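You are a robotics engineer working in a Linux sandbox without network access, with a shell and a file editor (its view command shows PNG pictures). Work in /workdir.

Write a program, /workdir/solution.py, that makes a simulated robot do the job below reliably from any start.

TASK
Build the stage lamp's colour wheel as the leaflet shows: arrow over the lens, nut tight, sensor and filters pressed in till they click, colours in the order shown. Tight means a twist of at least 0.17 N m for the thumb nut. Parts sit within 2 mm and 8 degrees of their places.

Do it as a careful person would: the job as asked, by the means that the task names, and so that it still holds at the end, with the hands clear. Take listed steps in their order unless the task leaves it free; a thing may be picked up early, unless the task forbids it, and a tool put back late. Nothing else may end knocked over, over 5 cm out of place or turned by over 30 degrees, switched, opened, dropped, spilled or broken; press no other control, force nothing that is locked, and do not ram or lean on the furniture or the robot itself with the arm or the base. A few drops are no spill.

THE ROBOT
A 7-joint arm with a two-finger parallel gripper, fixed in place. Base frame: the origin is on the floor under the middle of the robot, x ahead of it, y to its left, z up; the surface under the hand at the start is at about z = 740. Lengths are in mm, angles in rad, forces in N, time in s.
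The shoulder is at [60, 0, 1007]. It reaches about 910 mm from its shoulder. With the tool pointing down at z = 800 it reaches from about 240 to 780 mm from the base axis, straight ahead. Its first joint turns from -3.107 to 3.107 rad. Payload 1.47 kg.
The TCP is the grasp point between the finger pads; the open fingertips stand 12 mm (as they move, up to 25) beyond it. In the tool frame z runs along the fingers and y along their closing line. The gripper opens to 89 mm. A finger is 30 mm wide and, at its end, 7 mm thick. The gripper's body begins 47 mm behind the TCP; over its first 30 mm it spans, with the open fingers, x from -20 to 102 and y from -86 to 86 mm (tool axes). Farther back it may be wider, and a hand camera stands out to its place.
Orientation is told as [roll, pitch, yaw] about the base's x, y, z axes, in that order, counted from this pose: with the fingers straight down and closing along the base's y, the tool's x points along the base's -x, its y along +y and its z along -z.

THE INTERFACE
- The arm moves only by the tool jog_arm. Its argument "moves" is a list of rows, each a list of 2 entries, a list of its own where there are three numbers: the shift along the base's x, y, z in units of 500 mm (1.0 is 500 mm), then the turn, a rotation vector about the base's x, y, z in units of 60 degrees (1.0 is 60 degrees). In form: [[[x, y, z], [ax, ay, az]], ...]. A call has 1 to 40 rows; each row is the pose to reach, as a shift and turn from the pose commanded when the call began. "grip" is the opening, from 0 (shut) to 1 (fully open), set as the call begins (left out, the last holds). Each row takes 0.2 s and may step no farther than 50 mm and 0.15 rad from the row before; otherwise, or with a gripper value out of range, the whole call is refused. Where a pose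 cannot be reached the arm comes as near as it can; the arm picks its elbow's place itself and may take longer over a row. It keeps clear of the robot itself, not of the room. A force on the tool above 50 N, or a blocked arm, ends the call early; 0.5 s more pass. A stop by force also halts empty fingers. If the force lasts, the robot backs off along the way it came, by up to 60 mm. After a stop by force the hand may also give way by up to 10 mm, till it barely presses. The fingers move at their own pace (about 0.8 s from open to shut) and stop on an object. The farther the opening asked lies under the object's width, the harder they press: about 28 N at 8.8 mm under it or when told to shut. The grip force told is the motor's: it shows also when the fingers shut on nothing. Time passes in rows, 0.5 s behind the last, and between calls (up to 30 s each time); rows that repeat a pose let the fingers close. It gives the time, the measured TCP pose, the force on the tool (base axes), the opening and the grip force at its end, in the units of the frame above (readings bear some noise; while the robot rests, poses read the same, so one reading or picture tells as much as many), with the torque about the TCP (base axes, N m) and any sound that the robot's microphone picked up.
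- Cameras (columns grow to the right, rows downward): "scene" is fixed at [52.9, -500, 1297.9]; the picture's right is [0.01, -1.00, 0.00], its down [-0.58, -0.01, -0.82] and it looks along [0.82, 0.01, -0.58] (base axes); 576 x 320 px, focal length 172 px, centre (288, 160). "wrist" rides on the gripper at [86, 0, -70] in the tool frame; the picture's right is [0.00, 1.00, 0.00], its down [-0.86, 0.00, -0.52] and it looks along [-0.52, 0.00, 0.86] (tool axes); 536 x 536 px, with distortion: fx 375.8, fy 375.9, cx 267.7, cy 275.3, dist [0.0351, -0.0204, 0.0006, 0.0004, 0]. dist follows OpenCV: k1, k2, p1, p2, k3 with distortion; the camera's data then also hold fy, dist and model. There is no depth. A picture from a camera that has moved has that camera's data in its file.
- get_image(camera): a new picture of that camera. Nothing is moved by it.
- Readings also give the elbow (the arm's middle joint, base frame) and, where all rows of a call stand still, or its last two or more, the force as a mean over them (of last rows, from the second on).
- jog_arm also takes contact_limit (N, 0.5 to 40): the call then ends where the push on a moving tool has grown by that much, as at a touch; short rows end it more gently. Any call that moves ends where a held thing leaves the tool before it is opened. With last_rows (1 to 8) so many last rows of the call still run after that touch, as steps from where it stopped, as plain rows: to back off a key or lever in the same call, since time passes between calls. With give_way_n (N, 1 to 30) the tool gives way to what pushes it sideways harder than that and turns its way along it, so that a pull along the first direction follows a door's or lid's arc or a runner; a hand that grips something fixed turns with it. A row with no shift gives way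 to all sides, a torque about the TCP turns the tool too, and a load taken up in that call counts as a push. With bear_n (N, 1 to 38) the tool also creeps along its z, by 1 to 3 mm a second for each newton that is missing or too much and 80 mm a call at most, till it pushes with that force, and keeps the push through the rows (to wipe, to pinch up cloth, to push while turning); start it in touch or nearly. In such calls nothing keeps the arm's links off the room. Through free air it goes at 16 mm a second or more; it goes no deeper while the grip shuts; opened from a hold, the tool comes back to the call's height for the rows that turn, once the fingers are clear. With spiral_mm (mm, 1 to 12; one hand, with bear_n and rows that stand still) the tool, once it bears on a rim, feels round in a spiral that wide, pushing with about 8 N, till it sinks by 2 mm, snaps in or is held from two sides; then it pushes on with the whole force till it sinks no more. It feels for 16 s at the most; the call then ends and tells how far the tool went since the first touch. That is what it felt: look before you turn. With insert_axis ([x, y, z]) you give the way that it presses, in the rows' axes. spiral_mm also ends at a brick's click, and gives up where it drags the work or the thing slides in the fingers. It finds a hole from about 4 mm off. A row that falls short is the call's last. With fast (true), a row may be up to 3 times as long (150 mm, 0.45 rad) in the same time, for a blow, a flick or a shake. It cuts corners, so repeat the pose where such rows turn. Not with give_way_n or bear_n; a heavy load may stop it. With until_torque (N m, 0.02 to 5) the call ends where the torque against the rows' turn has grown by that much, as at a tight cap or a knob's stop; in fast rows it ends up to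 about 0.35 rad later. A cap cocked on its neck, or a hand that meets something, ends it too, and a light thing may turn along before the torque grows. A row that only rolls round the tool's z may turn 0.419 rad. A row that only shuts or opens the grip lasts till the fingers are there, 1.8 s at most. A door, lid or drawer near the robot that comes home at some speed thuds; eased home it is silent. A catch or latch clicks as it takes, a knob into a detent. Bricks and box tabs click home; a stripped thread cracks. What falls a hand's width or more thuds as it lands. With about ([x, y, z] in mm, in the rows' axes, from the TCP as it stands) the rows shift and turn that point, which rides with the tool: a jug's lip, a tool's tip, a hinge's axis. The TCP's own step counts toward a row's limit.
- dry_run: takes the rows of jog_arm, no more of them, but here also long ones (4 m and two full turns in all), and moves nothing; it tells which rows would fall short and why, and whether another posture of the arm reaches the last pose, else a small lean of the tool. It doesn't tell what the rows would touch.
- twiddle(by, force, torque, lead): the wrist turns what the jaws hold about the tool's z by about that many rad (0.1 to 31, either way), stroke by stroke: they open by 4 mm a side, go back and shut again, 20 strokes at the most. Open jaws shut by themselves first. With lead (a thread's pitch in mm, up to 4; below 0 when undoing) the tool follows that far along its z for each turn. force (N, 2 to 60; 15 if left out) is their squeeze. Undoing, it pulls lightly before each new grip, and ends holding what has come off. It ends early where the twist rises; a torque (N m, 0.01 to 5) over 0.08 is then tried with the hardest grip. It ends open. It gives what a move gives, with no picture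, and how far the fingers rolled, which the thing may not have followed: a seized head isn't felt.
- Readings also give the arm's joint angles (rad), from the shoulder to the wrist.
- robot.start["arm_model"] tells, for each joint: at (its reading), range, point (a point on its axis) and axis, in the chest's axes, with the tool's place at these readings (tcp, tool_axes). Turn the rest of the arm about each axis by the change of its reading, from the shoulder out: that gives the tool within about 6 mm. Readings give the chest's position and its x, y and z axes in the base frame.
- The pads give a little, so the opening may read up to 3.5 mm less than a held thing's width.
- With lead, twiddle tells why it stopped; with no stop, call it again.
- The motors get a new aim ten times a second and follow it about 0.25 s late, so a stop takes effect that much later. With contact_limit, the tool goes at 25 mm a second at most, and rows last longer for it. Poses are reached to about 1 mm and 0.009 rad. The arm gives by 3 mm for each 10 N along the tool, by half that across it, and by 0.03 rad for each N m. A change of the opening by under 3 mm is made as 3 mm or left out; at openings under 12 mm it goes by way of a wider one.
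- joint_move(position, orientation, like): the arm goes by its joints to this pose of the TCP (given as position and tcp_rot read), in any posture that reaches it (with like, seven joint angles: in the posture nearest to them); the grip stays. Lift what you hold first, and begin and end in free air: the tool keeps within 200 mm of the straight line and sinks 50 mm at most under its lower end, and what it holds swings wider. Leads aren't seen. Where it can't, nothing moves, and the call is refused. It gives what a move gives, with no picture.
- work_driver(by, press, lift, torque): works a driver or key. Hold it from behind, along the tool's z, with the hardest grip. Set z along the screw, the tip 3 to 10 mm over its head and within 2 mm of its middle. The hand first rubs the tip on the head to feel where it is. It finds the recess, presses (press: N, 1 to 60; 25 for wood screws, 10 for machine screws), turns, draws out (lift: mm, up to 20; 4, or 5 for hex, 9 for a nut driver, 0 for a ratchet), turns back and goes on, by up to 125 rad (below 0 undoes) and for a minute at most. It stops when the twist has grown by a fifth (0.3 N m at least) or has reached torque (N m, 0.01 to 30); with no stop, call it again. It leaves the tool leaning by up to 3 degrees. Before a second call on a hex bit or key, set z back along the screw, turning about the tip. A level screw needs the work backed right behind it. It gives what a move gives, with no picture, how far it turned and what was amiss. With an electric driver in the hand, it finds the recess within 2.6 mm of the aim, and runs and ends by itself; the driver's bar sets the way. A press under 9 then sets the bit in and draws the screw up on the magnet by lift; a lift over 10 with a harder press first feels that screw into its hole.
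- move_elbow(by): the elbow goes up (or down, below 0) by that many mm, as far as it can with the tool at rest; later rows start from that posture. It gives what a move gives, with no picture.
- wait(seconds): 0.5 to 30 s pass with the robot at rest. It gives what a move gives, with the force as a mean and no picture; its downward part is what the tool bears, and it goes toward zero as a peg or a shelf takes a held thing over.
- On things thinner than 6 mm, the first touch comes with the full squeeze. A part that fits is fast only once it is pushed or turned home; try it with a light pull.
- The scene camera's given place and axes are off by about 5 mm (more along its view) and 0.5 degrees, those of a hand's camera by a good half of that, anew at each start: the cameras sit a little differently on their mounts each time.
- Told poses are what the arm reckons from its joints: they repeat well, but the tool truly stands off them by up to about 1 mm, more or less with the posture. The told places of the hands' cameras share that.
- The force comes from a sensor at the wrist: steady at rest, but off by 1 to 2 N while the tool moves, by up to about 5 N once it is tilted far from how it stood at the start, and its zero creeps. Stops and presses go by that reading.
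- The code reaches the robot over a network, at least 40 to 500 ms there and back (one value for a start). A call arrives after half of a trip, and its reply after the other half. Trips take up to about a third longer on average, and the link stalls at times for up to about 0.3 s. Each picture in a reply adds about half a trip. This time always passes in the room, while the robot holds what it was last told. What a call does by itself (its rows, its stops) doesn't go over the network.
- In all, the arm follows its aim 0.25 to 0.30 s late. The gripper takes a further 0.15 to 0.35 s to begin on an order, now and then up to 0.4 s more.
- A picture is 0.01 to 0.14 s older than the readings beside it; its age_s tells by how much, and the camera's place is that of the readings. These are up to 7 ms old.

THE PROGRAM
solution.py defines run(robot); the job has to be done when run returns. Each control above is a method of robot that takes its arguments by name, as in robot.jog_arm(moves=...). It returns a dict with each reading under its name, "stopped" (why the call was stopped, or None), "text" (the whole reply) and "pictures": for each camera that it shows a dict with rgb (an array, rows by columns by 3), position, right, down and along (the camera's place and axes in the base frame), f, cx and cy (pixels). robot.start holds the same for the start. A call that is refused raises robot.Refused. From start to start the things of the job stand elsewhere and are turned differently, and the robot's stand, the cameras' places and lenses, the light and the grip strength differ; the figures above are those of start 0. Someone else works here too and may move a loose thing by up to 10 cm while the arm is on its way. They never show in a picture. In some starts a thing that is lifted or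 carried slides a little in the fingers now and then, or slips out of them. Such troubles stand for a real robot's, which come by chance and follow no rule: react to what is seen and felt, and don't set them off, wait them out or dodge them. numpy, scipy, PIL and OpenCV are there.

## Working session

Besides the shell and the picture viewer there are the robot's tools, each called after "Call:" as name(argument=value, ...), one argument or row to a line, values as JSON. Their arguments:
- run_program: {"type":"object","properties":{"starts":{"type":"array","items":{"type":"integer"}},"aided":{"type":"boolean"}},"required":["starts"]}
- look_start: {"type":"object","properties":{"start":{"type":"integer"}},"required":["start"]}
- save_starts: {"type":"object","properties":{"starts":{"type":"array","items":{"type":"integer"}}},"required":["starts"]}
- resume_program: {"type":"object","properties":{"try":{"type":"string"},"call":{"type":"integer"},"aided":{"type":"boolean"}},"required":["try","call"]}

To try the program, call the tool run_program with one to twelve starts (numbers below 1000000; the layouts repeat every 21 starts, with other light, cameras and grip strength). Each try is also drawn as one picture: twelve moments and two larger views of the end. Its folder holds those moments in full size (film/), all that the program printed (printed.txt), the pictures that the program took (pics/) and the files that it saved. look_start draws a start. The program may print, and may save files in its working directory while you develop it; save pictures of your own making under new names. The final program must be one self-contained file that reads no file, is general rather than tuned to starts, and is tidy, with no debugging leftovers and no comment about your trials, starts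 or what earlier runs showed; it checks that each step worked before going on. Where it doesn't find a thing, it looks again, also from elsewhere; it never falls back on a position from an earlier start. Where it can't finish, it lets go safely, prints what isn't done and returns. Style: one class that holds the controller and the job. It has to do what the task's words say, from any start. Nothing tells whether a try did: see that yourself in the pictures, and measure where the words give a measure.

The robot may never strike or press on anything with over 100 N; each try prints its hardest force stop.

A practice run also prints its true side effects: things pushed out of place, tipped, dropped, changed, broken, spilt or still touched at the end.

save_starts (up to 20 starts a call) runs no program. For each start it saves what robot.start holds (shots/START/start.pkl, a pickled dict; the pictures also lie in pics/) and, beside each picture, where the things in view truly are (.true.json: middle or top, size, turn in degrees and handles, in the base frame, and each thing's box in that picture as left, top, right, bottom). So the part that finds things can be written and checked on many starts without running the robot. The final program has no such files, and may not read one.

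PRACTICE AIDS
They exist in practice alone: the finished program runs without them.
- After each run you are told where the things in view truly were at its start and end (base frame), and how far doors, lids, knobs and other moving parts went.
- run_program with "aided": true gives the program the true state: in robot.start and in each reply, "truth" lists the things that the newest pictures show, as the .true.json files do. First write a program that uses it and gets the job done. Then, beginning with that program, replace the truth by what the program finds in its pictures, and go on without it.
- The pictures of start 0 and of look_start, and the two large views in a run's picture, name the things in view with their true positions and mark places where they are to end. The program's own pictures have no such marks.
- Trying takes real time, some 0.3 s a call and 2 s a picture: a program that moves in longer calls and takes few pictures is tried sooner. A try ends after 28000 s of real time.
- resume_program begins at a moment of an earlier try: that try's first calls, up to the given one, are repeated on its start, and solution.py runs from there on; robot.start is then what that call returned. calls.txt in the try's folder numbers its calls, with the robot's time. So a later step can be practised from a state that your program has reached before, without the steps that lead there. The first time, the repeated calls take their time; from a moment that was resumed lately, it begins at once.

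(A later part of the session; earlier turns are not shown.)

```bash
cd /workdir && cat src/a_head.py src/b_vision.py
```

```text
"""Builds the stage lamp's colour wheel in the leaflet's order.

Lens barrel, sensor, disc, collar, thumb nut, then the eight filters. All parts are found with
the wrist camera. A pose is (x, y, z of the underside, yaw); for a part that rests aslant, its tilts
about x and y follow. The plate's own frame has its origin under the motor shaft, x towards the
sensor socket and y towards the lens ring; the disc's frame has its y along the arrow; a lying
part's frame has its x towards the part's top end. Units are mm, rad and N.
"""
from contextlib import suppress
from itertools import product
from types import SimpleNamespace

import cv2
import numpy as np
from scipy import fft
from scipy.spatial.transform import Rotation

PI = np.pi
UP = np.array([0.0, 0.0, 1.0])

# The leaflet: the colours clockwise from the arrow, seen from above, and the order of the steps.
WHEEL = ["red", "orange", "yellow", "green", "teal", "blue", "purple", "pink"]
STEPS = ["barrel", "sensor", "disc", "collar", "nut",
         "green", "yellow", "orange", "red", "pink", "purple", "blue", "teal"]
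HUES = dict(red=0, orange=24, yellow=49, green=131, teal=185, blue=224, purple=263, pink=328)
TIGHT, TIGHT_ENOUGH = 0.25, 0.2
ATTEMPTS = 9

# The kit's measures. Round parts, and their narrower feet, have a radius, a bore radius and a height.
PLATE_TOP, RING_TOP, SOCKET_TOP, MOTOR_TOP, FLANGE_TOP, SHAFT_TOP = 9.0, 17.7, 20.4, 46.4, 55.2, 92.0
LENS_Y, SOCKET_X = 52.0, 92.0
DISC_RADIUS, DISC_TOP, HUB_TOP, HOLE_CIRCLE, HOLE_RADIUS = 71.0, 4.0, 18.0, 52.0, 13.2
SENSOR_LENGTH = 54.0
ROUND = dict(barrel=(17.0, 12.85, 30.0), collar=(14.0, 5.5, 9.0), nut=(11.9, 3.2, 15.0),
             filter=(14.5, 10.9, 14.0))
FEET = dict(barrel=(15.7, 12.85, 1.3), collar=(13.6, 5.5, 0.4), nut=(7.0, 3.2, 4.5), filter=(11.8, 10.0, 4.0))
LEAFLET_HALF, LEAFLET_HEIGHT, LEAFLET_LEAN = 210.0, 270.0, 0.5

# The hand, and the wrist camera in the tool's frame.
TOOL_DOWN = np.diag([-1.0, 1.0, -1.0])
OPEN = 88.8
CAMERA_PLACE = np.array([86.2, 0.0, -69.4])
CAMERA_AXES = np.array([[0.0, -0.8559, -0.5172], [1.0, 0.0, 0.0], [0.0, -0.5172, 0.8559]])
LEANS, TIPPING_LEAN = (0.0, 0.3, 0.5, 0.7, 0.85, 1.0), 0.96

# Stations to look from: azimuth and radius about the shoulder, height over the table, lean.
SURVEY = [(azimuth, 520, 335, 0.6) for azimuth in (-0.55, -0.07, 0.41, 0.89)]
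WIDE_SURVEY = ([(azimuth, 620, 300, 0.8) for azimuth in (-0.75, -0.3, 0.17, 0.65, 1.1)]
               + [(azimuth, 400, 300, 0.45) for azimuth in (1.1, 0.5, -0.1, -0.7)])
MAP_CENTRE, MAP_SIZE, MAP_STEP = (550.0, 100.0), 360, 4.0


class Mishap(Exception):
    """A step did not go as planned."""


class Outdated(Exception):
    """A part rests otherwise than was thought when its grip was chosen."""


# ---------------------------------------------------------------- geometry

def turn(vector):
    return cv2.Rodrigues(np.asarray(vector, float))[0]


def turn_of(matrix):
    return Rotation.from_matrix(matrix).as_rotvec()


def wrap(angle):
    return (angle + PI) % (2 * PI) - PI


def heading(angle):
    return np.array([np.cos(angle), np.sin(angle), 0.0])


def apart(a, b):
    """The level distance between two places."""
    return np.hypot(a[0] - b[0], a[1] - b[1])


def is_level(pose):
    return len(pose) == 4


def frame_of(pose):
    """A pose's origin and axes."""
    axes = turn(UP * pose[3])
    return pose[:3], axes if is_level(pose) else turn([*pose[4:], 0]) @ axes


def carry(points, pose):
    """Points of a part's own frame in the base frame."""
    origin, axes = frame_of(pose)
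    return np.asarray(points, float) @ axes.T + origin


# ---------------------------------------------------------------- the parts' shapes
# An outline has one row per edge point: place, outward normal, and +1 / -1 where the outside
# is known to be lighter / darker than the inside (0: either).

def circle(radius, z, x=0.0, y=0.0, sign=0, step=2.0):
    a = np.linspace(0, 2 * PI, max(12, int(2 * PI * radius / step)), endpoint=False)
    c, s, one = np.cos(a), np.sin(a), np.ones(len(a))
    return np.c_[x + radius * c, y + radius * s, z * one, c, s, 0 * one, sign * one]


def polygon(corners, z, sign=0, step=2.0, inset=2.0):
    rows = []
    for a, b in zip(np.array(corners, float), np.roll(corners, -1, axis=0)):
        length = np.linalg.norm(b - a)
        along = (b - a) / length
        for d in np.linspace(inset, length - inset, max(2, int(length / step))):
            rows.append([*(a + d * along), z, along[1], -along[0], 0, sign])
    return np.array(rows)


def box(x0, x1, y0, y1, z, **options):
    return polygon([(x1, y0), (x1, y1), (x0, y1), (x0, y0)], z, **options)


def cylinder(radius, bottom, top):
    return np.vstack([circle(radius, z, step=4)[:, :3] for z in (bottom, top)])


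def block(half_x, half_y, *levels):
    return np.vstack([box(-half_x, half_x, -half_y, half_y, z, step=8, inset=0)[:, :3] for z in levels])


HOLES = {name: HOLE_CIRCLE * heading(PI / 2 - (k + 1) * 2 * PI / 9) for k, name in enumerate(WHEEL)}
MOTOR_BODY = block(22, 22, PLATE_TOP, MOTOR_TOP)
PLATE_MARKS = np.vstack([circle(21.5, RING_TOP, 0, LENS_Y, -1), circle(17.4, RING_TOP, 0, LENS_Y, 1),
                         box(SOCKET_X - 10.5, SOCKET_X + 10.5, -13.5, 13.5, SOCKET_TOP, sign=-1),
                         box(-20.8, 20.8, -20.8, 20.8, MOTOR_TOP, sign=-1, inset=3)])
DISC_FACE = np.vstack([circle(DISC_RADIUS - 0.2, DISC_TOP, step=3), circle(8.85, DISC_TOP, 0, HOLE_CIRCLE, step=3),
                       polygon([(0, 39), (-6.9, 27), (6.9, 27)], DISC_TOP + 0.8, sign=1, step=1)])
ALL_ROUND, ACROSS, ENDWISE = np.radians(np.arange(0, 360, 10)), (0, PI), (-PI / 2, PI / 2)
ON_END = np.array([[0.0, 0, 1], [0, -1, 0], [1, 0, 0]])


def make_shape(kind, lie, hull, holds, outline=None, sides=None, posts=None, tipping=None, floor=1.5):
    """A kind of part in one of the ways in which it can rest.

    hull: points that enclose it. holds: (fingertips' place, width, tool yaws) for each way to grip it.
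    outline: its upper edges, or None if it is known by its silhouette. sides: its lower edges.
    posts: (x, y, radius, top) of cylinders that the hand keeps clear of. floor: the fingertips' least height.
    tipping: the grip's x and width by which it is tipped up, and the origin, axes and lie that it then has.
    """
    top = hull[:, 2].max()
    return SimpleNamespace(kind=kind, lie=lie, hull=hull, holds=holds, outline=outline, sides=sides, top=top,
                           posts=posts or [(0, 0, np.hypot(hull[:, 0], hull[:, 1]).max(), top)],
                           tipping=tipping, floor=floor, round=kind in ROUND and lie != "lying")


def round_shapes(kind, grip_height):
    (radius, bore, height), (foot, foot_bore, foot_height) = ROUND[kind], FEET[kind]
    hull = np.vstack([cylinder(foot, 0, foot_height), cylinder(radius, foot_height, height)])
    underside = np.array([-height / 2, 0, radius])
    return [
        make_shape(kind, "upright", hull, [((0, 0, grip_height), 2 * radius, ALL_ROUND)],
                   np.vstack([circle(radius - 0.45, height, step=1.5), circle(bore, height, step=1)]),
                   circle(radius - 0.3, foot_height, step=1)),
        make_shape(kind, "inverted", hull * [1, 1, -1] + UP * height, [((0, 0, 3), 2 * radius, ALL_ROUND)],
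                   np.vstack([circle(foot, height, step=1.5), circle(foot_bore, height, step=1),
                              circle(radius - 0.1, height - foot_height, step=2)]),
                   tipping=(2, 2 * radius, np.array([-radius, 0, height / 2]), turn([0, PI / 2, 0]), "lying")),
        make_shape(kind, "lying", hull @ ON_END.T + underside,
                   [((0, 0, radius - 9), 2 * radius, ACROSS), ((0, 0, radius - 9), height, ENDWISE)],
                   tipping=(min(18.7 - height / 2, 8.5), 2 * radius, underside, ON_END, "upright"))]


def sensor_shapes():
    """Its green end is the thinner one, and lies 2 degrees low."""
    half, slope = SENSOR_LENGTH / 2, turn([0, np.radians(2), 0])
    posts = [(x, 0, 13, 20) for x in (-18, 0, 18)]
    return [
        make_shape("sensor", "upright", np.vstack([block(7, 10, 0, 20), block(6, 9, SENSOR_LENGTH)]),
                   [((0, 0, 32), 18.0, ACROSS), ((0, 0, 32), 12.0, ENDWISE)],
                   box(-5.7, 5.7, -8.7, 8.7, SENSOR_LENGTH - 0.2, step=0.7),
                   np.vstack([box(-5.9, 5.9, -8.9, 8.9, 20.3, step=0.7), box(-6.8, 6.8, -9.8, 9.8, 0.3, step=1)])),
        make_shape("sensor", "lying", block(half, 10, 0, 14),
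                   [((11, 0, 2), 18.0, ACROSS), ((0, 0, 2), SENSOR_LENGTH, ENDWISE)],
                   np.vstack([box(-26.7, -7, -9.8, 9.8, 14.0), box(-6.8, 26.7, -8.8, 8.8, 12.6)]), posts=posts,
                   tipping=(10, 18.0, np.array([-half, 0, 7.8]), slope @ ON_END, "upright")),
        make_shape("sensor", "on edge", block(half, 7, 0, 20),
                   [((11, 0, 4), 12.0, ACROSS), ((0, 0, 4), SENSOR_LENGTH, ENDWISE)],
                   np.vstack([box(-26.7, -7, -6.8, 6.8, 20.0), box(-6.8, 26.7, -5.8, 5.8, 18.6)]), posts=posts,
                   tipping=(10, 12.0, np.array([-half, 0, 10.8]), slope @ ON_END @ turn(UP * PI / 2), "upright"))]


SHAPES = {(shape.kind, shape.lie): shape for shape in [
    *round_shapes("barrel", 19.0), *round_shapes("collar", 2.0), *round_shapes("nut", 6.0),
    *round_shapes("filter", 6.0), *sensor_shapes(),
    make_shape("disc", "upright",
               np.vstack([circle(r, z, step=10)[:, :3] for r, z in ((DISC_RADIUS, 0), (50, 0), (30, 0), (16, HUB_TOP))]),
               [((0, 0, DISC_TOP + 2.5), 32.0, ALL_ROUND)],
               np.vstack([DISC_FACE, circle(4.4, HUB_TOP, sign=1, step=1), circle(2.75, HUB_TOP, 0, -10.5, sign=1, step=1),
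                          *[circle(HOLE_RADIUS, DISC_TOP, x, y, sign=1, step=3) for x, y, _ in HOLES.values()]]),
               posts=[(0, 0, DISC_RADIUS, DISC_TOP), (0, 0, 16, HUB_TOP)], floor=DISC_TOP + 1.5),
    make_shape("plate", "upright", MOTOR_BODY, [],
               np.vstack([PLATE_MARKS, box(-85, 112, -60, 80, PLATE_TOP, sign=1, step=5)]),
               posts=[(0, 0, 6, SHAFT_TOP), (0, 0, 29, FLANGE_TOP), (0, LENS_Y, 22, RING_TOP),
                      (SOCKET_X, 0, 17, SOCKET_TOP)])]}
PLATE, DISC, FILTER = (SHAPES[kind, "upright"] for kind in ("plate", "disc", "filter"))
LAID_OUT = [DISC, SHAPES["sensor", "lying"], *(SHAPES[kind, "upright"] for kind in ROUND)]


def kind_of(name):
    return "filter" if name in WHEEL else name


def lookalikes(shape):
    """The shape, and those that can be mistaken for it from afar."""
    lies = next((pair for pair in (("upright", "inverted"), ("lying", "on edge")) if shape.lie in pair))
    return [shape] if shape.kind == "collar" else [SHAPES[shape.kind, lie] for lie in lies if (shape.kind, lie) in SHAPES]


def propped(shape, pose):
    """Poses in which a part rests aslant, in one way or another, at about the place of a level pose."""
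    for tilt in [np.zeros(3)] + [size * heading(pose[3] + k * PI / 4) for size in (0.3, 0.65) for k in range(8)]:
        aslant = np.r_[pose, tilt[:2]]
        body = carry(shape.hull, aslant)
        aslant[:3] += pose[:3] - [*body[:, :2].mean(0), body[:, 2].min()]
        yield aslant


def plate_distance(points, plate):
    """How far points lie outside the plate's slab; below zero within it."""
    local = (np.asarray(points)[..., :3] - plate[:3]) @ turn(UP * plate[3])
    return np.max([np.abs(local[..., 0] - 13.5) - 98.5, np.abs(local[..., 1] - 10) - 70,
                   local[..., 2] - PLATE_TOP], axis=0)


def leaflet_distance(points, leaflet, table):
    """How far points lie outside the leaflet, which leans back from its lower edge; below zero behind it."""
    if leaflet is None:
        return np.full(len(points), 100.0)
    middle, normal, half = leaflet
    offset, height = points[:, :2] - middle, points[:, 2] - table
    return np.max([height * np.sin(LEAFLET_LEAN) - offset @ normal * np.cos(LEAFLET_LEAN),
                   np.abs(offset @ [-normal[1], normal[0]]) - half, height - LEAFLET_HEIGHT], axis=0)


# ---------------------------------------------------------------- the hand and its grips

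def tool(yaw, lean=0.0):
    """Tool axes with the camera towards yaw + pi; a lean swings the fingertips to that side."""
    return turn(UP * yaw) @ turn([0, lean, 0]) @ TOOL_DOWN


def tip_length(gap):
    """How far the fingertips stand beyond the TCP at this opening."""
    return np.sqrt(49.0 ** 2 - (gap / 2 - 11) ** 2) - 23.9


def grip_setting(gap):
    return float(np.clip((gap + 0.4) / OPEN, 0, 1))


def hand_points(gap):
    """Points on the fingers, the gripper's body, the camera and the wrist, in the tool frame."""
    tip, half = tip_length(gap), gap / 2
    fingers = [(half, tip), (half + 7.5, tip), (half + 11, tip - 12), (half + 12, tip - 27),
               (half + 14, tip - 42), (half + 30, tip - 55), (half + 42, tip - 62)]
    points = [(x, side * y, z) for x in (-15, -7.5, 0, 7.5, 15) for side in (-1, 1) for y, z in fingers]
    points += [(x, y, z) for w, z in ((20, -44), (30, -90)) for x in np.linspace(-w, w, 5) for y in range(-63, 64, 9)]
    points += [(x, y, z) for x, z in ((72, -47), (88, -54), (103, -63), (115, -90), (55, -90))
               for y in (-24, -12, 0, 12, 24)]
    points += [(50 * np.cos(a), 50 * np.sin(a), z) for a in np.arange(12) * PI / 6 for z in range(-290, -120, 40)]
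    return np.array(points, float)


def make_grip(point, width, yaw, lean=0.0, drawback=0.0, plumb=False):
    """A grip in a part's frame: where the fingertips go, what they span, and how the tool stands.

    A plumb grip is given in the frame that the part would have without its tilt.
    """
    return SimpleNamespace(point=np.array(point, float), width=width, yaw=yaw, lean=lean, plumb=plumb,
                           drawback=drawback + 8 * bool(lean) + 5 * lean + 5 * (width == SENSOR_LENGTH))


def grips_on(shape):
    return [make_grip(point, width, yaw) for point, width, yaws in shape.holds for yaw in yaws]


def makeshift_grips(shape, pose):
    """Grips for tight places too: leaning, off the pads' middle, higher up, or plumb on a part that rests aslant."""
    grips, tilt = [], turn(UP * -pose[3]) @ frame_of(pose)[1]
    for grip, lean, aside, higher in product(grips_on(shape), LEANS, (0, -8, 8), (0, 4)):
        x, y, z = grip.point + aside * heading(grip.yaw)
        z = max(z - 2.5 * bool(lean), shape.floor) + higher
        grips.append(make_grip((x, y, z), grip.width, grip.yaw, lean, 0.3 * abs(aside) + 1.3 * higher))
    for grip, aside, higher in product([] if shape is DISC else grips_on(shape), (0, -8, 8), range(0, 15, 2)):
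        line = tilt @ heading(grip.yaw + PI / 2)
        yaw = np.arctan2(line[1], line[0]) - PI / 2
        x, y, z = tilt @ [*grip.point[:2], shape.top / 2] + aside * heading(yaw) + UP * (higher - 8)
        drawback = 4 + 0.3 * abs(aside) + higher + 25 * abs(line[2])
        if z < (shape.hull @ tilt[2]).max() - 5:
            grips.append(make_grip((x, y, z), grip.width, yaw, drawback=drawback, plumb=True))
< truncated lines 302-395 >
...and length up to one."""
    image = np.sqrt(sample(view, points) + 10)
    gx, gy = (cv2.Sobel(image, cv2.CV_32F, *order) / 8 for order in ((1, 0), (0, 1)))
    field = ((gx + 1j * gy) ** 2).mean(axis=2)
    clear = cv2.erode(sample(view, points, view.clear), np.ones((3, 3), np.uint8))
    return field / (np.abs(field) + 0.12 ** 2) * clear


def edges_of(view, shape, origin, axes):
    """The outline that a shape shows in a view: its upper and its near lower edges, or its silhouette."""
    camera = (view.place - origin) @ axes
    if shape.sides is not None:
        near = shape.sides[:, 3:5] @ camera[:2] > 0.55 * np.linalg.norm(camera[:2])
        return np.vstack([shape.outline, shape.sides[near]])
    if shape.outline is not None:
        return shape.outline
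    level = shape.top / 2
    flat = camera[:2] + (shape.hull[:, :2] - camera[:2]) * (camera[2] - level) / (camera[2] - shape.hull[:, 2:])
    corners = cv2.convexHull(flat.astype(np.float32))[:, 0] @ [1, 1j]
    corners = np.r_[corners, corners[0]]
    run = np.r_[0, np.cumsum(np.abs(np.diff(corners)))]
    points = np.interp(np.linspace(0, run[-1], 80, endpoint=False), run, corners)
    normals = np.exp(1j * np.angle(np.roll(points, -1) - np.roll(points, 1))) * -1j
    return np.c_[points.real, points.imag, np.full(80, level), normals.real, normals.imag, np.zeros((80, 2))]


def match_outline(view, outline_at, base, centre, span, step, yaws=(0.0,), count=1):
    """The best poses in a square for an outline, given for each yaw, at height base; each with a score up to one."""
    size, spectra = fft.next_fast_len(int(span / step)), {}
    best, best_yaw = np.full((size, size), -1.0), np.zeros((size, size))
    for yaw in yaws:
        outline, spin, total = outline_at(yaw), np.exp(1j * yaw), 0
        cells = (outline[:, 0] + 1j * outline[:, 1]) * spin / step
        rows, columns = np.rint(cells.imag).astype(int), np.rint(cells.real).astype(int)
        normals = ((outline[:, 3] + 1j * outline[:, 4]) * spin) ** 2
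        levels = np.round(outline[:, 2] / 6)
        for level in set(levels):
            own, stamp = levels == level, np.zeros((size, size), np.complex64)
            if level not in spectra:
                spectra[level] = fft.fft2(edge_field(view, grid(centre, base + outline[own, 2].mean(), size, step)))
            np.add.at(stamp, (rows[own], columns[own]), normals[own])
            total = total + spectra[level] * np.conj(fft.fft2(stamp))
        score = fft.ifft2(total).real / len(outline)
        best_yaw[score > best] = yaw
        best = np.maximum(best, score)
    found = []
    for _ in range(count):
        row, column = np.unravel_index(best.argmax(), best.shape)
        x, y = np.asarray(centre[:2]) + (np.array([column, row]) - size // 2) * step
        found.append((best[row, column], np.array([x, y, base, best_yaw[row, column]])))
        cv2.circle(best, (int(column), int(row)), int(12 / step), -1.0, -1)
    return found


def find_edges(view, points, normals, tangents, signs, reach):
    """For each edge point: the nearest strong edge in the picture, its normal, and if it was seen."""
    pixels = project(view, points)
    along = project(view, points + 0.1 * tangents) - pixels
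    across = along[:, ::-1] * [1, -1] / (np.linalg.norm(along, axis=1, keepdims=True) + 1e-9)
    across *= np.sign(((project(view, points + 0.1 * normals) - pixels) * across).sum(1))[:, None]
    offsets = np.arange(-reach - 1, reach + 1.01, 0.5)
    line = (pixels[:, None] + offsets[:, None] * across[:, None]).astype(np.float32)
    profile = cv2.remap(view.smooth, line[..., 0], line[..., 1], cv2.INTER_CUBIC)
    clear = cv2.remap(view.clear, line[..., 0], line[..., 1], cv2.INTER_NEAREST)
    slope, offsets = profile[:, 2:] - profile[:, :-2], offsets[1:-1]
    strength = np.where(signs[:, None] == 0, np.sqrt((slope ** 2).mean(2)), slope.mean(2) * signs[:, None])
    inner = strength[:, 1:-1]
    peaks = (inner >= strength[:, 2:]) & (inner > strength[:, :-2]) & (clear[:, 2:-2] > 0)
    merit = np.where(peaks, inner * np.exp(-0.5 * (offsets[1:-1] / reach) ** 2), 0)
    row, k = np.arange(len(points)), merit.argmax(1) + 1
    a, b, c = strength[row, k - 1], strength[row, k], strength[row, k + 1]
    shift = offsets[k] + 0.25 * (a - c) / np.minimum(a - 2 * b + c, -1e-6)
    visible = clear[:, clear.shape[1] // 2] > 0
    return pixels + shift[:, None] * across, across, visible & (merit.max(1) > 2.5), visible


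def solve(misfit, start, prior, spread, scale):
    """Robust least squares; the unknowns are drawn to a prior with the given spreads."""
    values = np.array(start, float)
    for _ in range(3):
        errors = misfit(values)
        weights = 1 / np.sqrt(1 + (errors / scale) ** 2)
        slopes = np.array([(misfit(values + d) - errors) * 1e4 for d in np.eye(len(values)) * 1e-4]).T
        values -= np.linalg.lstsq(np.vstack([slopes * weights[:, None], np.diag(1 / spread)]),
                                  np.r_[errors * weights, (values - prior) / spread], rcond=None)[0]
    return values


def pick_edges(view, outline, origin, axes, reach, solids=()):
    """The edges that a view shows near an outline, and how many it should show.

    Solids are point sets in the part's frame that hide what lies behind and below them.
    """
    points, normals = outline[:, :3] @ axes.T + origin, outline[:, 3:6] @ axes.T
    tangents = np.cross(UP, outline[:, 3:6]) @ axes.T
    edges, across, seen, visible = find_edges(view, points, normals, tangents, outline[:, 6], reach)
    for solid in solids:
        behind = sample(view, points, silhouette(view, solid[:, :3] @ axes.T + origin)) > 0
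        visible &= ~(behind & (outline[:, 2] < solid[:, 2].max() - 1))
    seen &= visible
    return SimpleNamespace(view=view, points=outline[seen, :3], edges=edges[seen], across=across[seen],
                           due=max(visible.sum(), 0.35 * len(outline)))


def edge_misfit(picks, origin, axes):
    return np.concatenate([((project(p.view, p.points @ axes.T + origin) - p.edges) * p.across).sum(1) for p in picks])


def agreement(picks, origin, axes):
    """The share of an outline that lies on edges; of three views, the two best count."""
    return np.mean(sorted((np.abs(edge_misfit([p], origin, axes)) < 1.2).sum() / p.due for p in picks)[-2:])


def fit_outline(sights, frame, start, spread, reaches=(6, 4, 2.5, 2), solids=()):
    """Fits the unknowns of frame(unknowns) -> (origin, axes) so that each (view, outline) lies on the edges.

    Gives the unknowns and the share that agrees.
    """
    values = prior = np.array(start, float)
    for reach in reaches:
        picks = [pick_edges(view, outline, *frame(values), reach, solids) for view, outline in sights]
        if sum(len(pick.points) for pick in picks) < 12:
            return values, 0.0
        values = solve(lambda v: edge_misfit(picks, *frame(v)), values, prior, np.array(spread), reach / 4)
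    return values, agreement(picks, *frame(values))


def fit_pose(views, shape, pose, reaches=(6, 4, 2.5, 2)):
    """The pose near this one at which a shape fits, and the share that agrees. Only several views tell a tilt."""
    sights = [(view, shape.outline if shape.round else edges_of(view, shape, *frame_of(pose))) for view in views]
    free = 1e-4 if is_level(pose) or len(views) == 1 else 1.0
    spread = [5, 5, 8 * free, 1e-3 if shape.round else 0.2, 0.2 * free, 0.2 * free]
    return fit_outline(sights, frame_of, pose, spread[:len(pose)], reaches)


# ---------------------------------------------------------------- telling the parts apart

def table_colour(view):
    """The commonest near-grey of middle brightness."""
    pixels = view.smooth[::4, ::4][view.clear[::4, ::4] > 0]
    grey = pixels[(np.ptp(pixels, axis=1) < 0.3 * pixels.max(1)) & (pixels.min(1) > 35) & (pixels.min(1) < 185)]
    return np.median(grey if len(grey) else pixels, axis=0)


def tint(view, colours):
    """Hue (degrees), saturation and brightness of colours, relative to the table's."""
    hsv = cv2.cvtColor(np.asarray(colours / view.table, np.float32).reshape(-1, 1, 3), cv2.COLOR_RGB2HSV)
    return np.moveaxis(hsv.reshape(np.shape(colours)), -1, 0)


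def tint_at(view, points):
    """The middle tint of those points that are in view."""
    colours = sample(view, points)[sample(view, points, view.clear) > 0]
    return tint(view, np.median(colours, axis=0) if len(colours) else view.table)


def body_tint(view, shape, pose):
    """The hue within a shape's silhouette, the share of it that is coloured, and its brighter side's brightness."""
    inside = cv2.erode(silhouette(view, carry(shape.hull, pose)), np.ones((3, 3))) & view.clear
    colours = view.smooth[inside > 0]
    if len(colours) < 20:
        return 0.0, 0.0, 1.0
    hue, saturation, brightness = tint(view, colours)
    coloured, peak = saturation > 0.2, colours.max(1)
    # Burnt-out and very dark pixels have a false hue.
    true = coloured & (peak > 50) & (peak < 240)
    spokes = np.exp(1j * np.radians(hue[true if true.sum() > 5 else slice(None)]))
    middle = np.angle(spokes.mean()) + np.median(np.angle(spokes / spokes.mean()))
    return np.degrees(middle) % 360, coloured.mean(), np.percentile(brightness, 75)


def identify(view, shape, pose):
    """The part's name if the colours at this pose suit its shape, else None."""
    if shape.kind == "sensor":
        spots = [(0, 0)] * 2 if shape.lie == "upright" else [(-17, 0), (6, 0)]
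        plug, board = (tint_at(view, carry(grid(spot, shape.top - 1, 5, 2.0), pose)) for spot in spots)
        suits = 115 < board[0] < 170 and board[1] > 0.15 and (shape.lie == "upright" or plug[2] < 0.8 * board[2])
        return "sensor" if suits else None
    if shape.kind not in ROUND:
        return shape.kind
    hue, coloured, brightness = body_tint(view, shape, pose)
    if shape.round:
        radius, bore, height = ROUND[shape.kind]
        rim = tint_at(view, carry(circle((radius + bore) / 2, height, step=1)[:, :3], pose))
        within = np.vstack([circle(share * bore, height, step=10)[:, :3] for share in (0.4, 0.75)])
        hole = np.percentile(tint(view, sample(view, carry(within, pose)))[2], 25)
        suits = dict(filter=rim[1] > 0.14 and rim[2] > 0.9, barrel=rim[1] < 0.2 and rim[2] > 1.1,
                     collar=rim[1] < 0.45 and rim[2] < 1.45 and hole < 0.4 * rim[2],
                     nut=20 < hue < 60 and rim[1] > 0.18 and hole < 0.5 * rim[2])
    else:
        suits = dict(filter=coloured > 0.7, barrel=coloured < 0.3 and brightness > 1.2,
                     collar=brightness < 1.1 and 170 < hue < 270, nut=20 < hue < 60 and coloured > 0.6)
    if not suits[shape.kind]:
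        return None
    return min(HUES, key=lambda n: abs((hue - HUES[n] + 180) % 360 - 180)) if shape.kind == "filter" else shape.kind


def detect(view, shape, base, centre, span, slack=0.0):
    """Parts of one shape that rest at height base within a square: (score, name, pose) each."""
    step, degrees, least, count = {"plate": (2.5, 3, 0.42, 1), "disc": (2.0, 4, 0.42, 1), "sensor": (1.5, 6, 0.55, 8)}.get(
        shape.kind, (1.0, 360, 0.66, 14) if shape.round else (1.5, 6, 0.55, 2))
    yaws = np.radians(np.arange(0, 360, degrees))
    found = []
    if shape.outline is None or (shape.kind, shape.lie) == ("sensor", "upright"):
        # What shows of these changes across the picture, so it is searched tile by tile.
        tiles = grid(centre, base, int(span // 80) | 1, 80).reshape(-1, 3)
        for tile in tiles[sample(view, tiles, cv2.dilate(view.clear, np.ones((41, 41)))) > 0]:
            found += match_outline(view, lambda yaw: edges_of(view, shape, tile, turn(UP * yaw)),
                                   base, tile, 140, step, yaws, 2)
    else:
        found = match_outline(view, lambda yaw: shape.outline, base, centre, span, step, yaws, count)
    hits = []
    for score, pose in found:
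        for turned in [pose] + [pose + [0, 0, 0, PI]] * (shape.kind == "sensor" and shape.lie != "upright"):
            name = score > least - slack and identify(view, shape, turned)
            if name:
                hits.append((score, name, turned))
    return hits


def distinct(findings, count):
    """The best of some (score, pose, shape) findings, without repeats."""
    kept = []
    for score, pose, shape in sorted(findings, key=lambda finding: -finding[0]):
        if not any(shape is other and np.linalg.norm(pose[:3] - at[:3]) < 4
                   and (shape.round or abs(wrap(pose[3] - at[3])) < 0.3) for _, at, other in kept):
            kept.append((score, pose, shape))
    return kept[:count]


def find_arrow(view, pose):
    """The disc's pose with that yaw, of the nine that fit its holes, at which the arrow's place is dark."""
    poses = [pose + [0, 0, 0, k * 2 * PI / 9] for k in range(9)]
    spots = [carry(grid((0, 31.5), DISC_TOP, 3, 1.5), turned) for turned in poses]
    light = np.array([sample(view, s).mean() if sample(view, s, view.clear).all() else np.nan for s in spots])
    if np.isnan(light).all() or np.nanmin(light) > 0.65 * np.nanmedian(light):
        return pose
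    return poses[np.nanargmin(light)]


def map_table(views, z):
    """Where the table is bare, and the leaflet's lower edge as (middle, normal, half length)."""
    points = grid(MAP_CENTRE, z, MAP_SIZE, MAP_STEP)
    bare, border = np.zeros((2, MAP_SIZE, MAP_SIZE), bool)
    for view in views:
        _, saturation, brightness = tint(view, sample(view, points))
        plain = (saturation < 0.17) & (sample(view, points, view.clear) > 0)
        white = cv2.morphologyEx((plain & (brightness > 1.45)).astype(np.uint8), cv2.MORPH_CLOSE, np.ones((2, 2)))
        white = cv2.morphologyEx(white, cv2.MORPH_OPEN, np.ones((5, 5))) > 0
        grey = (plain & (brightness > 0.5) & (brightness < 1.55) & ~white).astype(np.uint8)
        grey = cv2.morphologyEx(grey, cv2.MORPH_OPEN, np.ones((3, 3))) > 0
        bare |= grey
        border |= white & ~np.roll(white, 1, axis=1) & np.roll(grey, 5, axis=1) & np.roll(grey, 9, axis=1)
    spots, best = points[border][:, :2], (0, None, None)
    for angle in np.radians(np.arange(-50, 50, 1.0)):
        counts, bins = np.histogram(spots @ heading(angle)[:2], np.arange(300, 1300, 3.0))
        counts = np.convolve(counts, [1, 1, 1], "same")
        best = max(best, (counts.max(), angle, bins[counts.argmax()] + 1.5), key=lambda b: b[0])
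    count, angle, depth = best
    if count < 36:
        return bare, None
    normal, side = heading(angle)[:2], heading(angle + PI / 2)[:2]
    along = spots[np.abs(spots @ normal - depth) < 6] @ side
    middles = np.arange(along.min() - LEAFLET_HALF, along.max() + LEAFLET_HALF, 2.0)
    votes = (np.abs(along - middles[:, None]) < LEAFLET_HALF + 3).sum(1)
    middles = middles[votes >= votes.max() - 2]
    return bare, (normal * (depth - 4) + side * middles.mean(), normal, LEAFLET_HALF + np.ptp(middles) / 2)
```

```bash
cd /workdir && cat src/c_arm.py src/d_see.py
```

```text
# ---------------------------------------------------------------- the controller and the job

class ColourWheelBuilder:
    """Drives the arm, keeps track of the parts and builds the wheel."""

    def __init__(self, robot):
        self.robot = robot
        self.model = robot.start["arm_model"]
        self.chest = np.array(robot.start["chest position"], float)
        self.shoulder = self.chest + self.model["point"][0]
        self.mount = np.zeros(6)
        self.table = 740.0
        self.bare = self.leaflet = None
        self.poses, self.shapes = {}, {}
        self.fitted, self.failed_grips = [], []
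        self.held, self.clicked = None, False
        self.note(robot.start)
        self.aim = (self.place, self.axes)

    # ------------------------------------------------------------ the arm's model

    def azimuth(self, place):
        return np.arctan2(place[1] - self.shoulder[1], place[0] - self.shoulder[0])

    def split(self, place, axes):
        """The tool's yaw, unwound as the last joint's range needs it, and its swing from upright."""
        swing = np.cross(-UP, axes[:, 2])
        size = np.linalg.norm(swing)
        swing *= np.arctan2(size, -axes[2, 2]) / max(size, 1e-12)
        level = turn(-swing) @ axes @ TOOL_DOWN
        azimuth = self.azimuth(place)
        return azimuth + (np.arctan2(level[1, 0], level[0, 0]) - azimuth) % (2 * PI), swing

    def twist(self, place, axes):
        """How far the last joint has to stand from the middle of its range."""
        return abs(self.split(place, axes)[0] - self.azimuth(place) - PI)

    def forward(self, joints):
        """The tool's place and axes at these joint angles, with each joint's point and axis."""
        model, axes, origin, points, lines = self.model, np.eye(3), self.chest, [], []
        for point, line, change in zip(np.array(model["point"]), np.array(model["axis"]), joints - model["at"]):
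            points.append(origin + axes @ point)
            lines.append(axes @ line)
            axes = axes @ turn(line * change)
            origin = points[-1] - axes @ point
        return origin + axes @ model["tcp"], axes @ np.array(model["tool_axes"]).T, np.array(points), np.array(lines)

    def posture(self, place, axes):
        """Elbow-up joint angles for a pose, or None unless they are well inside the arm's ranges."""
        yaw, swing = self.split(place, axes)
        azimuth, free = self.azimuth(place), [0, 1, 3, 4, 5, 6]
        outward = swing @ heading(azimuth - PI / 2)
        joints = np.array([azimuth, 0.5, 0, 1.7, 0, 0.9 - 1.3 * outward, PI + azimuth - yaw])
        for _ in range(40):
            at, at_axes, points, lines = self.forward(joints)
            error = np.r_[(place - at) / 300, cv2.Rodrigues(axes @ at_axes.T)[0].ravel()]
            if np.abs(error).max() < 2e-3:
                inside = 0.66 < joints[3] < 2.95 and abs(joints[4]) < 1.3 and abs(joints[6]) < 2.62
                return joints if inside and abs(joints[1]) < 1.9 and joints[5] > -1.5 else None
            slopes = np.vstack([np.cross(lines, at - points).T / 300, lines.T])[:, free]
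            change = np.linalg.solve(slopes.T @ slopes + 1e-3 * np.eye(6), slopes.T @ error)
            joints[free] += change * min(1.0, 0.4 / np.abs(change).max())
        return None

    def reaches(self, place, axes):
        """Whether the arm can take a pose, and look at it first."""
        return all(self.posture(at, axes) is not None for at in (place, hover(place, axes)))

    def distances(self, points, without=None):
        """How far each of these points is from the known things on the table."""
        gaps = [leaflet_distance(points, self.leaflet, self.table) - 5]
        if "plate" in self.poses:
            gaps.append(plate_distance(points, self.poses["plate"]))
        for name, pose in self.poses.items():
            if name != without and not (self.held and name == self.held.name):
                for x, y, radius, top in self.shapes[name].posts:
                    offsets = points - carry([x, y, top], pose)
                    gaps.append(np.maximum(np.hypot(offsets[:, 0], offsets[:, 1]) - radius, offsets[:, 2]))
        return np.min(gaps, axis=0)

    def clearance(self, points, without=None):
        return self.distances(points, without).min()

    def hand_clearance(self, place, axes, gap, without=None):
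        return self.clearance(hand_points(gap) @ axes.T + place, without)

    # ------------------------------------------------------------ moving

    def note(self, reply):
        """Takes in the readings of a reply, and notices if the held part is gone."""
        self.reply, self.stopped = reply, reply.get("stopped") or ""
        self.place = np.array(reply["position"], float)
        self.axes = Rotation.from_euler("xyz", reply["tcp_rot"]).as_matrix() @ TOOL_DOWN
        self.force = np.array(reply["contact_force"], float)
        self.gap = reply["finger_gap"]
        self.clicked = self.clicked or "snap" in str(reply.get("heard"))
        if self.held and (self.gap < self.held.gap - 4 or "left the tool" in self.stopped):
            name, back = self.held.name, self.aim[0] - self.place
            self.held, self.aim = None, (self.place, self.axes)
            self.poses[name] = np.r_[(self.place + back * 80 / max(np.linalg.norm(back), 80))[:2], self.table, 0.0]
            raise Mishap(f"the {name} slipped out of the fingers")

    def between(self, end, step):
        """Poses on the straight way from the aim to an end, the end included."""
        start = self.aim
        (yaw, swing), (end_yaw, end_swing) = self.split(*start), self.split(*end)
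        angle = abs(end_yaw - yaw) + np.linalg.norm(end_swing - swing)
        count = int(np.ceil(max(np.linalg.norm(end[0] - start[0]) / step, angle / 0.135, 1)))
        return [(start[0] + (end[0] - start[0]) * t,
                 turn(swing + (end_swing - swing) * t) @ tool(yaw + (end_yaw - yaw) * t))
                for t in np.arange(1, count + 1) / count]

    def follow(self, poses, **options):
        """Goes through poses, one row each; tells whether it got to the last."""
        for first in range(0, len(poses), 20):
            part, (origin, origin_axes) = poses[first:first + 20], self.aim
            rows = [[((p - origin) / 500).tolist(), (turn_of(a @ origin_axes.T) * 3 / PI).tolist()] for p, a in part]
            self.note(self.robot.jog_arm(moves=rows, **options))
            place, axes = part[-1]
            if self.stopped:
                self.note({**self.robot.wait(seconds=0.5), "stopped": self.stopped})
                way = place - origin
                place = origin + way * np.clip((self.place - origin) @ way / max(way @ way, 1e-9), 0, 1)
            off, twist = self.place - place, turn_of(self.axes @ axes.T)
            self.aim = (place + off * (np.abs(off) > 1.0), self.axes if np.abs(twist).max() > 0.012 else axes)
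            if self.stopped or np.abs(off).max() > 12 or np.abs(twist).max() > 0.08:
                return False
        return True

    def move(self, place, axes=None, step=45.0, **options):
        """Goes straight to a pose; tells whether it got there."""
        return self.follow(self.between((place, self.aim[1] if axes is None else axes), step), **options)

    def move_to_height(self, z, **options):
        return self.move(np.r_[self.aim[0][:2], z], **options)

    def rise(self, height, **options):
        return self.move(self.aim[0] + UP * height, **options)

    def settle(self, place):
        """Corrects the aim until what the tool carries is where it would be with the TCP at this place."""
        for _ in range(2):
            tip = self.held.origin if self.held else np.array([0, 0, tip_length(self.gap)])
            off = place + self.aim[1] @ tip - self.place - self.axes @ tip
            if np.abs(off[:2]).max() < 0.65:
                break
            self.move(self.aim[0] + off * (np.abs(off) > 0.6))
            self.aim = (place, self.aim[1])

    def set_gap(self, gap):
        self.note(self.robot.jog_arm(moves=[[[0, 0, 0], [0, 0, 0]]], grip=grip_setting(gap)))

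    def nudge(self, shift, count, **options):
        """Shifts the aim in even rows, for moves in contact, where the tool stands off its aim."""
        rows = [[(np.array(shift) * k / count / 500).tolist(), [0, 0, 0]] for k in range(1, count + 1)]
        self.note(self.robot.jog_arm(moves=rows, **options))
        self.aim = (self.place, self.axes)

    def unwind(self):
        """Turns the last joint back to the middle of its range."""
        (place, axes), angle = self.aim, self.reply["joint angles"][6]
        self.follow([(place, axes @ turn(UP * a)) for a in np.linspace(0, -angle, int(abs(angle) / 0.135) + 2)[1:]])

    def swing_to(self, place, axes):
        """Goes to a pose high over the table by the joints, into the elbow-up posture; tells whether it could."""
        joints, angles = self.posture(place, axes), Rotation.from_matrix(axes @ TOOL_DOWN).as_euler("xyz")
        if joints is None:
            return False
        try:
            self.note(self.robot.joint_move(position=place.tolist(), orientation=angles.tolist(), like=joints.tolist()))
        except self.robot.Refused:
            return False
        self.aim = (self.place, self.axes)
        return True

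    def travel(self, place, axes, gap=None):
        """Goes to a pose over the things on the table. A held part is carried low, where a fall does no harm."""
        body = hand_points(max(self.gap, gap or 0))
        if self.held:
            body = np.vstack([body, self.held.hull @ self.held.axes.T + self.held.origin])
        way, heights = [self.aim, *self.between((place, axes), 27 if self.held else 36)], []
        for k, (at, at_axes) in enumerate(way):
            points = body @ at_axes.T + np.r_[at[:2], 0]
            z = self.table + (18 if self.held else 40) - points[:, 2].min()
            z = max(z, min(way[0][0][2], place[2]) if self.held and 0 < k < len(way) - 1 else at[2])
            while self.clearance(points + UP * z) < 13 and z < self.table + 330:
                z += 6
            heights.append(z)
        rows_apart = np.abs(np.arange(len(way)) - np.arange(len(way))[:, None])
        heights = (np.array(heights) - 30 * np.maximum(rows_apart - 1, 0)).max(1)
        arrived = heights[0] < self.aim[0][2] + 1 or self.move_to_height(heights[0])
        options = {} if gap is None else dict(grip=grip_setting(gap))
        arrived = arrived and self.follow([(np.r_[p[:2], z], a) for (p, a), z in zip(way[1:], heights[1:])], **options)
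        if not (arrived and (heights[-1] < place[2] + 1 or self.move(place, axes))):
            raise Mishap("the hand did not get where it was sent")

    # ------------------------------------------------------------ finding things

    def look(self):
        return make_view(self.robot.get_image(camera="wrist")["pictures"]["wrist"], self.mount, self.gap)

    def station_pose(self, azimuth, radius, height, lean):
        return np.r_[self.shoulder[:2], self.table + height] + radius * heading(azimuth), tool(azimuth + PI, lean)

    def survey(self, stations):
        """Views from these stations, beginning at the nearer end."""
        views = []
        for station in stations[::-1] if self.azimuth(self.place) > 0.2 else stations:
            place, axes = self.station_pose(*station)
            if views or min(self.place[2], place[2]) < self.table + 290 or not self.swing_to(place, axes):
                self.travel(place, axes, gap=OPEN)
            views.append(self.look())
        return views

    def station_over(self, spot, height=215, aside=0):
        """From where the camera looks straight down on a spot, or down beside it."""
        radius = np.clip(apart(spot, self.shoulder) - 35, 380, 720)
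        return self.azimuth(spot) + aside / radius, radius, height, 0.6

    def sightings(self, views, shapes, base, slack=0.0):
        """All that these views show of these shapes at a height: (score, name, pose, shape), the best first."""
        found = []
        for view in views:
            distance = (base - view.place[2]) / view.axes[2, 2]
            centre = view.place + view.axes[:, 2] * distance
            for shape in shapes:
                found += [(score, name, find_arrow(view, pose) if shape is DISC else pose, shape)
                          for score, name, pose in detect(view, shape, base, centre, 1.75 * distance, slack)
                          if leaflet_distance(pose[None], self.leaflet, self.table)[0] > 0]
        return sorted(found, key=lambda f: -f[0])

    def take_in(self, views, shapes=LAID_OUT):
        """Notes the parts that these views show on the table; a place can hold one part only."""
        taken = {name: self.poses[name] for name in self.poses if name == "plate" and PLATE not in shapes}
        for score, name, pose, shape in self.sightings(views, shapes, self.table):
            vacant = all(apart(pose, other) > {"plate": 55, "disc": 60}.get(n, 22) for n, other in taken.items())
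            convincing = score > 0.75 or apart(pose, self.poses.get(name, pose)) < 15
            if name not in taken and name not in self.fitted and vacant and convincing:
                taken[name] = self.poses[name] = pose
                self.shapes[name] = shape
        return taken

    def calibrate(self, higher):
        """Finds how the camera sits on its mount from views of the plate taken from all round."""
        centre = carry([20, 10, 0], self.poses["plate"])
        views, poses = [], []
        for yaw, ahead, aside, height in ((2.2, 15, 35, 150), (0.75, 30, -40, 200), (-0.75, 0, -35, 135),
                                          (-2.2, 25, 40, 185)):
            axes = tool(self.azimuth(centre) + PI + yaw)
            self.travel(centre + UP * (height + higher) - axes @ [ahead, aside, 0], axes, gap=OPEN)
            views.append(self.look())
            hits = detect(views[-1], PLATE, self.table, centre, 480)
            if not hits:
                return False
            poses.append(fit_outline([(views[-1], PLATE_MARKS)], frame_of, hits[0][2], [20, 20, 8, 0.3],
                                     (8, 6, 4, 3), [MOTOR_BODY])[0])

        def misfit(values):
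            for view in views:
                set_mount(view, values[4:])
            return edge_misfit(picks, *frame_of(values[:4]))

        values = prior = np.r_[np.mean(poses, axis=0)[:2], self.table, poses[0][3], np.zeros(6)]
        spread = np.array([20, 20, 0.01, 0.3, 1, 1, 2, 1.5, 1.5, 1.5])
        for reach, scale in ((3, 3.0), (5, 1.0), (3, 0.5), (2.5, 0.5)):
            picks = [pick_edges(view, PLATE_MARKS, *frame_of(pose), reach, [MOTOR_BODY])
                     for view, pose in zip(views, poses)]
            values = solve(misfit, values, prior, spread, scale)
            poses = [values[:4]] * len(views)
            for view in views:
                set_mount(view, values[4:])
        shares = [agreement([pick], *frame_of(values[:4])) for pick in picks]
        self.debug("calibrate", values, np.round(shares, 2))
        if min(shares) < 0.55:
            return False
        self.poses["plate"], self.mount = values[:4], values[4:]
        return True

    def free_spots(self, radius, near):
        """Places within easy reach with bare table all round, the nearest to a place first."""
        points = grid(MAP_CENTRE, self.table, MAP_SIZE, MAP_STEP)
        room = cv2.distanceTransform(self.bare.astype(np.uint8), cv2.DIST_L2, 5) * MAP_STEP
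        spots = [p for p in points[::5, ::5][room[::5, ::5] > radius]
                 if 400 < apart(p, self.shoulder) < 620 and -0.8 < self.azimuth(p) < 1.1]
        footprint = np.vstack([circle(r, 0, step=8)[:, :3] for r in np.linspace(0, radius, 5)])
        for spot in sorted(spots, key=lambda p: apart(p, near)):
            if self.clearance(footprint + spot) > 0:
                yield spot

    def feel_table(self):
        """Touches a bare place to learn the table's height."""
        spot = next(self.free_spots(45, self.poses["plate"]), None)
        if spot is None:
            return
        self.travel(spot + UP * 45, tool(self.azimuth(spot) + PI), gap=30)
        if not self.move(spot + UP * 10, step=2, contact_limit=2):
            height = self.place[2] - tip_length(self.gap)
            if abs(height - self.table) < 12:
                self.table = height
                for pose in self.poses.values():
                    pose[2] = height
        self.rise(25)

    def prepare(self, attempt):
        """Surveys the table, feels its height and checks the camera against the plate."""
        self.poses, views = {}, []
        for stations in (SURVEY, WIDE_SURVEY):
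            views += self.survey(stations)
            self.poses = {}
            if len(self.take_in(views, [PLATE, *LAID_OUT])) > len(STEPS) and not attempt:
                break
            self.bare, self.leaflet = map_table(views, self.table)
        if "plate" not in self.poses:
            raise Mishap("the motor plate is not in sight")
        self.bare, self.leaflet = map_table(views, self.table)
        self.feel_table()
        if not self.calibrate(12 * attempt):
            raise Mishap("the views of the motor plate do not agree")
        for view in views:
            set_mount(view, self.mount)
            mask_fingers(view)
        self.bare, self.leaflet = map_table(views, self.table)
        self.poses = {"plate": self.poses["plate"]}
        self.take_in(views)

    def credible(self, name, shape, pose):
        """Whether a part at this pose would be above the table, stand out of other things and not be deep in one."""
        body = carry(shape.hull, pose)
        return (body[:, 2].min() > self.table - 2.5 and self.distances(body, without=name).max() > 2
                and self.clearance(pose[None, :3], without=name) > -13)

    def traces_of(self, name, views, slack=0.0):
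        """Where views may show a part, tumbled or not, on the table, the plate, the wheel or its seat."""
        self.take_in(views)
        self.poses.pop(name, None)
        shapes, found = [shape for shape in SHAPES.values() if shape.kind == kind_of(name)], []
        seat = round(self.seat(name)[2] - self.table, 1)
        for height in {0, PLATE_TOP, FLANGE_TOP, seat, (FLANGE_TOP + DISC_TOP) * ("disc" in self.fitted)}:
            for score, seen, pose, shape in self.sightings(views, shapes, self.table + height, slack):
                borne = not height or plate_distance(pose[:3] * [1, 1, 0], self.poses["plate"]) < 25
                if seen == name and borne and self.credible(name, shape, pose):
                    found.append((score, pose, shape))
        return distinct(found, 30)

    def try_poses(self, name, views, guesses, reaches):
        """Fits (pose, shape) guesses to several views at once, and gives the best that the colours bear out."""
        fits = []
        for guess, shape in guesses:
            pose, share = fit_pose(views, shape, fit_pose(views, shape, guess, reaches)[0], (3, 2))
            if self.credible(name, shape, pose) and any(identify(view, shape, pose) == name for view in views):
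                fits.append((share - (0 if is_level(pose) else 0.06 + 0.05 * np.hypot(*pose[4:])), pose, shape))
        return distinct(fits, 10)

    def examine(self, name, spot):
        """Looks at a spot from three sides; gives the (share, pose, shape) with which a part fits there best."""
        views = self.survey([self.station_over(spot, 140, aside) for aside in (-75, 0, 75)])
        guesses = [(pose, other) for _, pose, shape in self.traces_of(name, views, 0.12) for other in lookalikes(shape)]
        fits = self.try_poses(name, views, guesses, (8, 5))
        self.debug("level", name, len(guesses), [(round(s, 2), p.round(1), sh.lie) for s, p, sh in fits[:3]])
        if fits and fits[0][0] < 0.88:
            guesses = [(aslant, shape) for _, pose, shape in fits for aslant in propped(shape, pose)]
            fits += self.try_poses(name, views, guesses, (12, 10, 10, 8, 6, 4))
        self.debug("examined", name, [(round(s, 2), p.round(2), sh.lie) for s, p, sh in distinct(fits, 3)])
        return distinct(fits + [(0.0, spot[:4], SHAPES[kind_of(name), "upright"])], 1)[0]

    def search(self, name, thoroughness):
        """Looks for a part: round the place where it was last, then over more and more of the table."""
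        spots = [self.poses.pop(name, self.poses["plate"])]
        best = self.examine(name, spots[0])
        for count, stations in enumerate([SURVEY, WIDE_SURVEY]):
            if best[0] > (0.74 if count >= thoroughness else 0.88):
                break
            for _, spot, _ in self.traces_of(name, self.survey(stations)):
                if len(spots) < 3 + 2 * count and best[0] < 0.88 and all(apart(spot, other) > 50 for other in spots):
                    spots.append(spot)
                    best = max(best, self.examine(name, spot), key=lambda fit: fit[0])
        share, self.poses[name], self.shapes[name] = best
        if share < 0.45:
            raise Mishap(f"the {name} is nowhere in sight")
```

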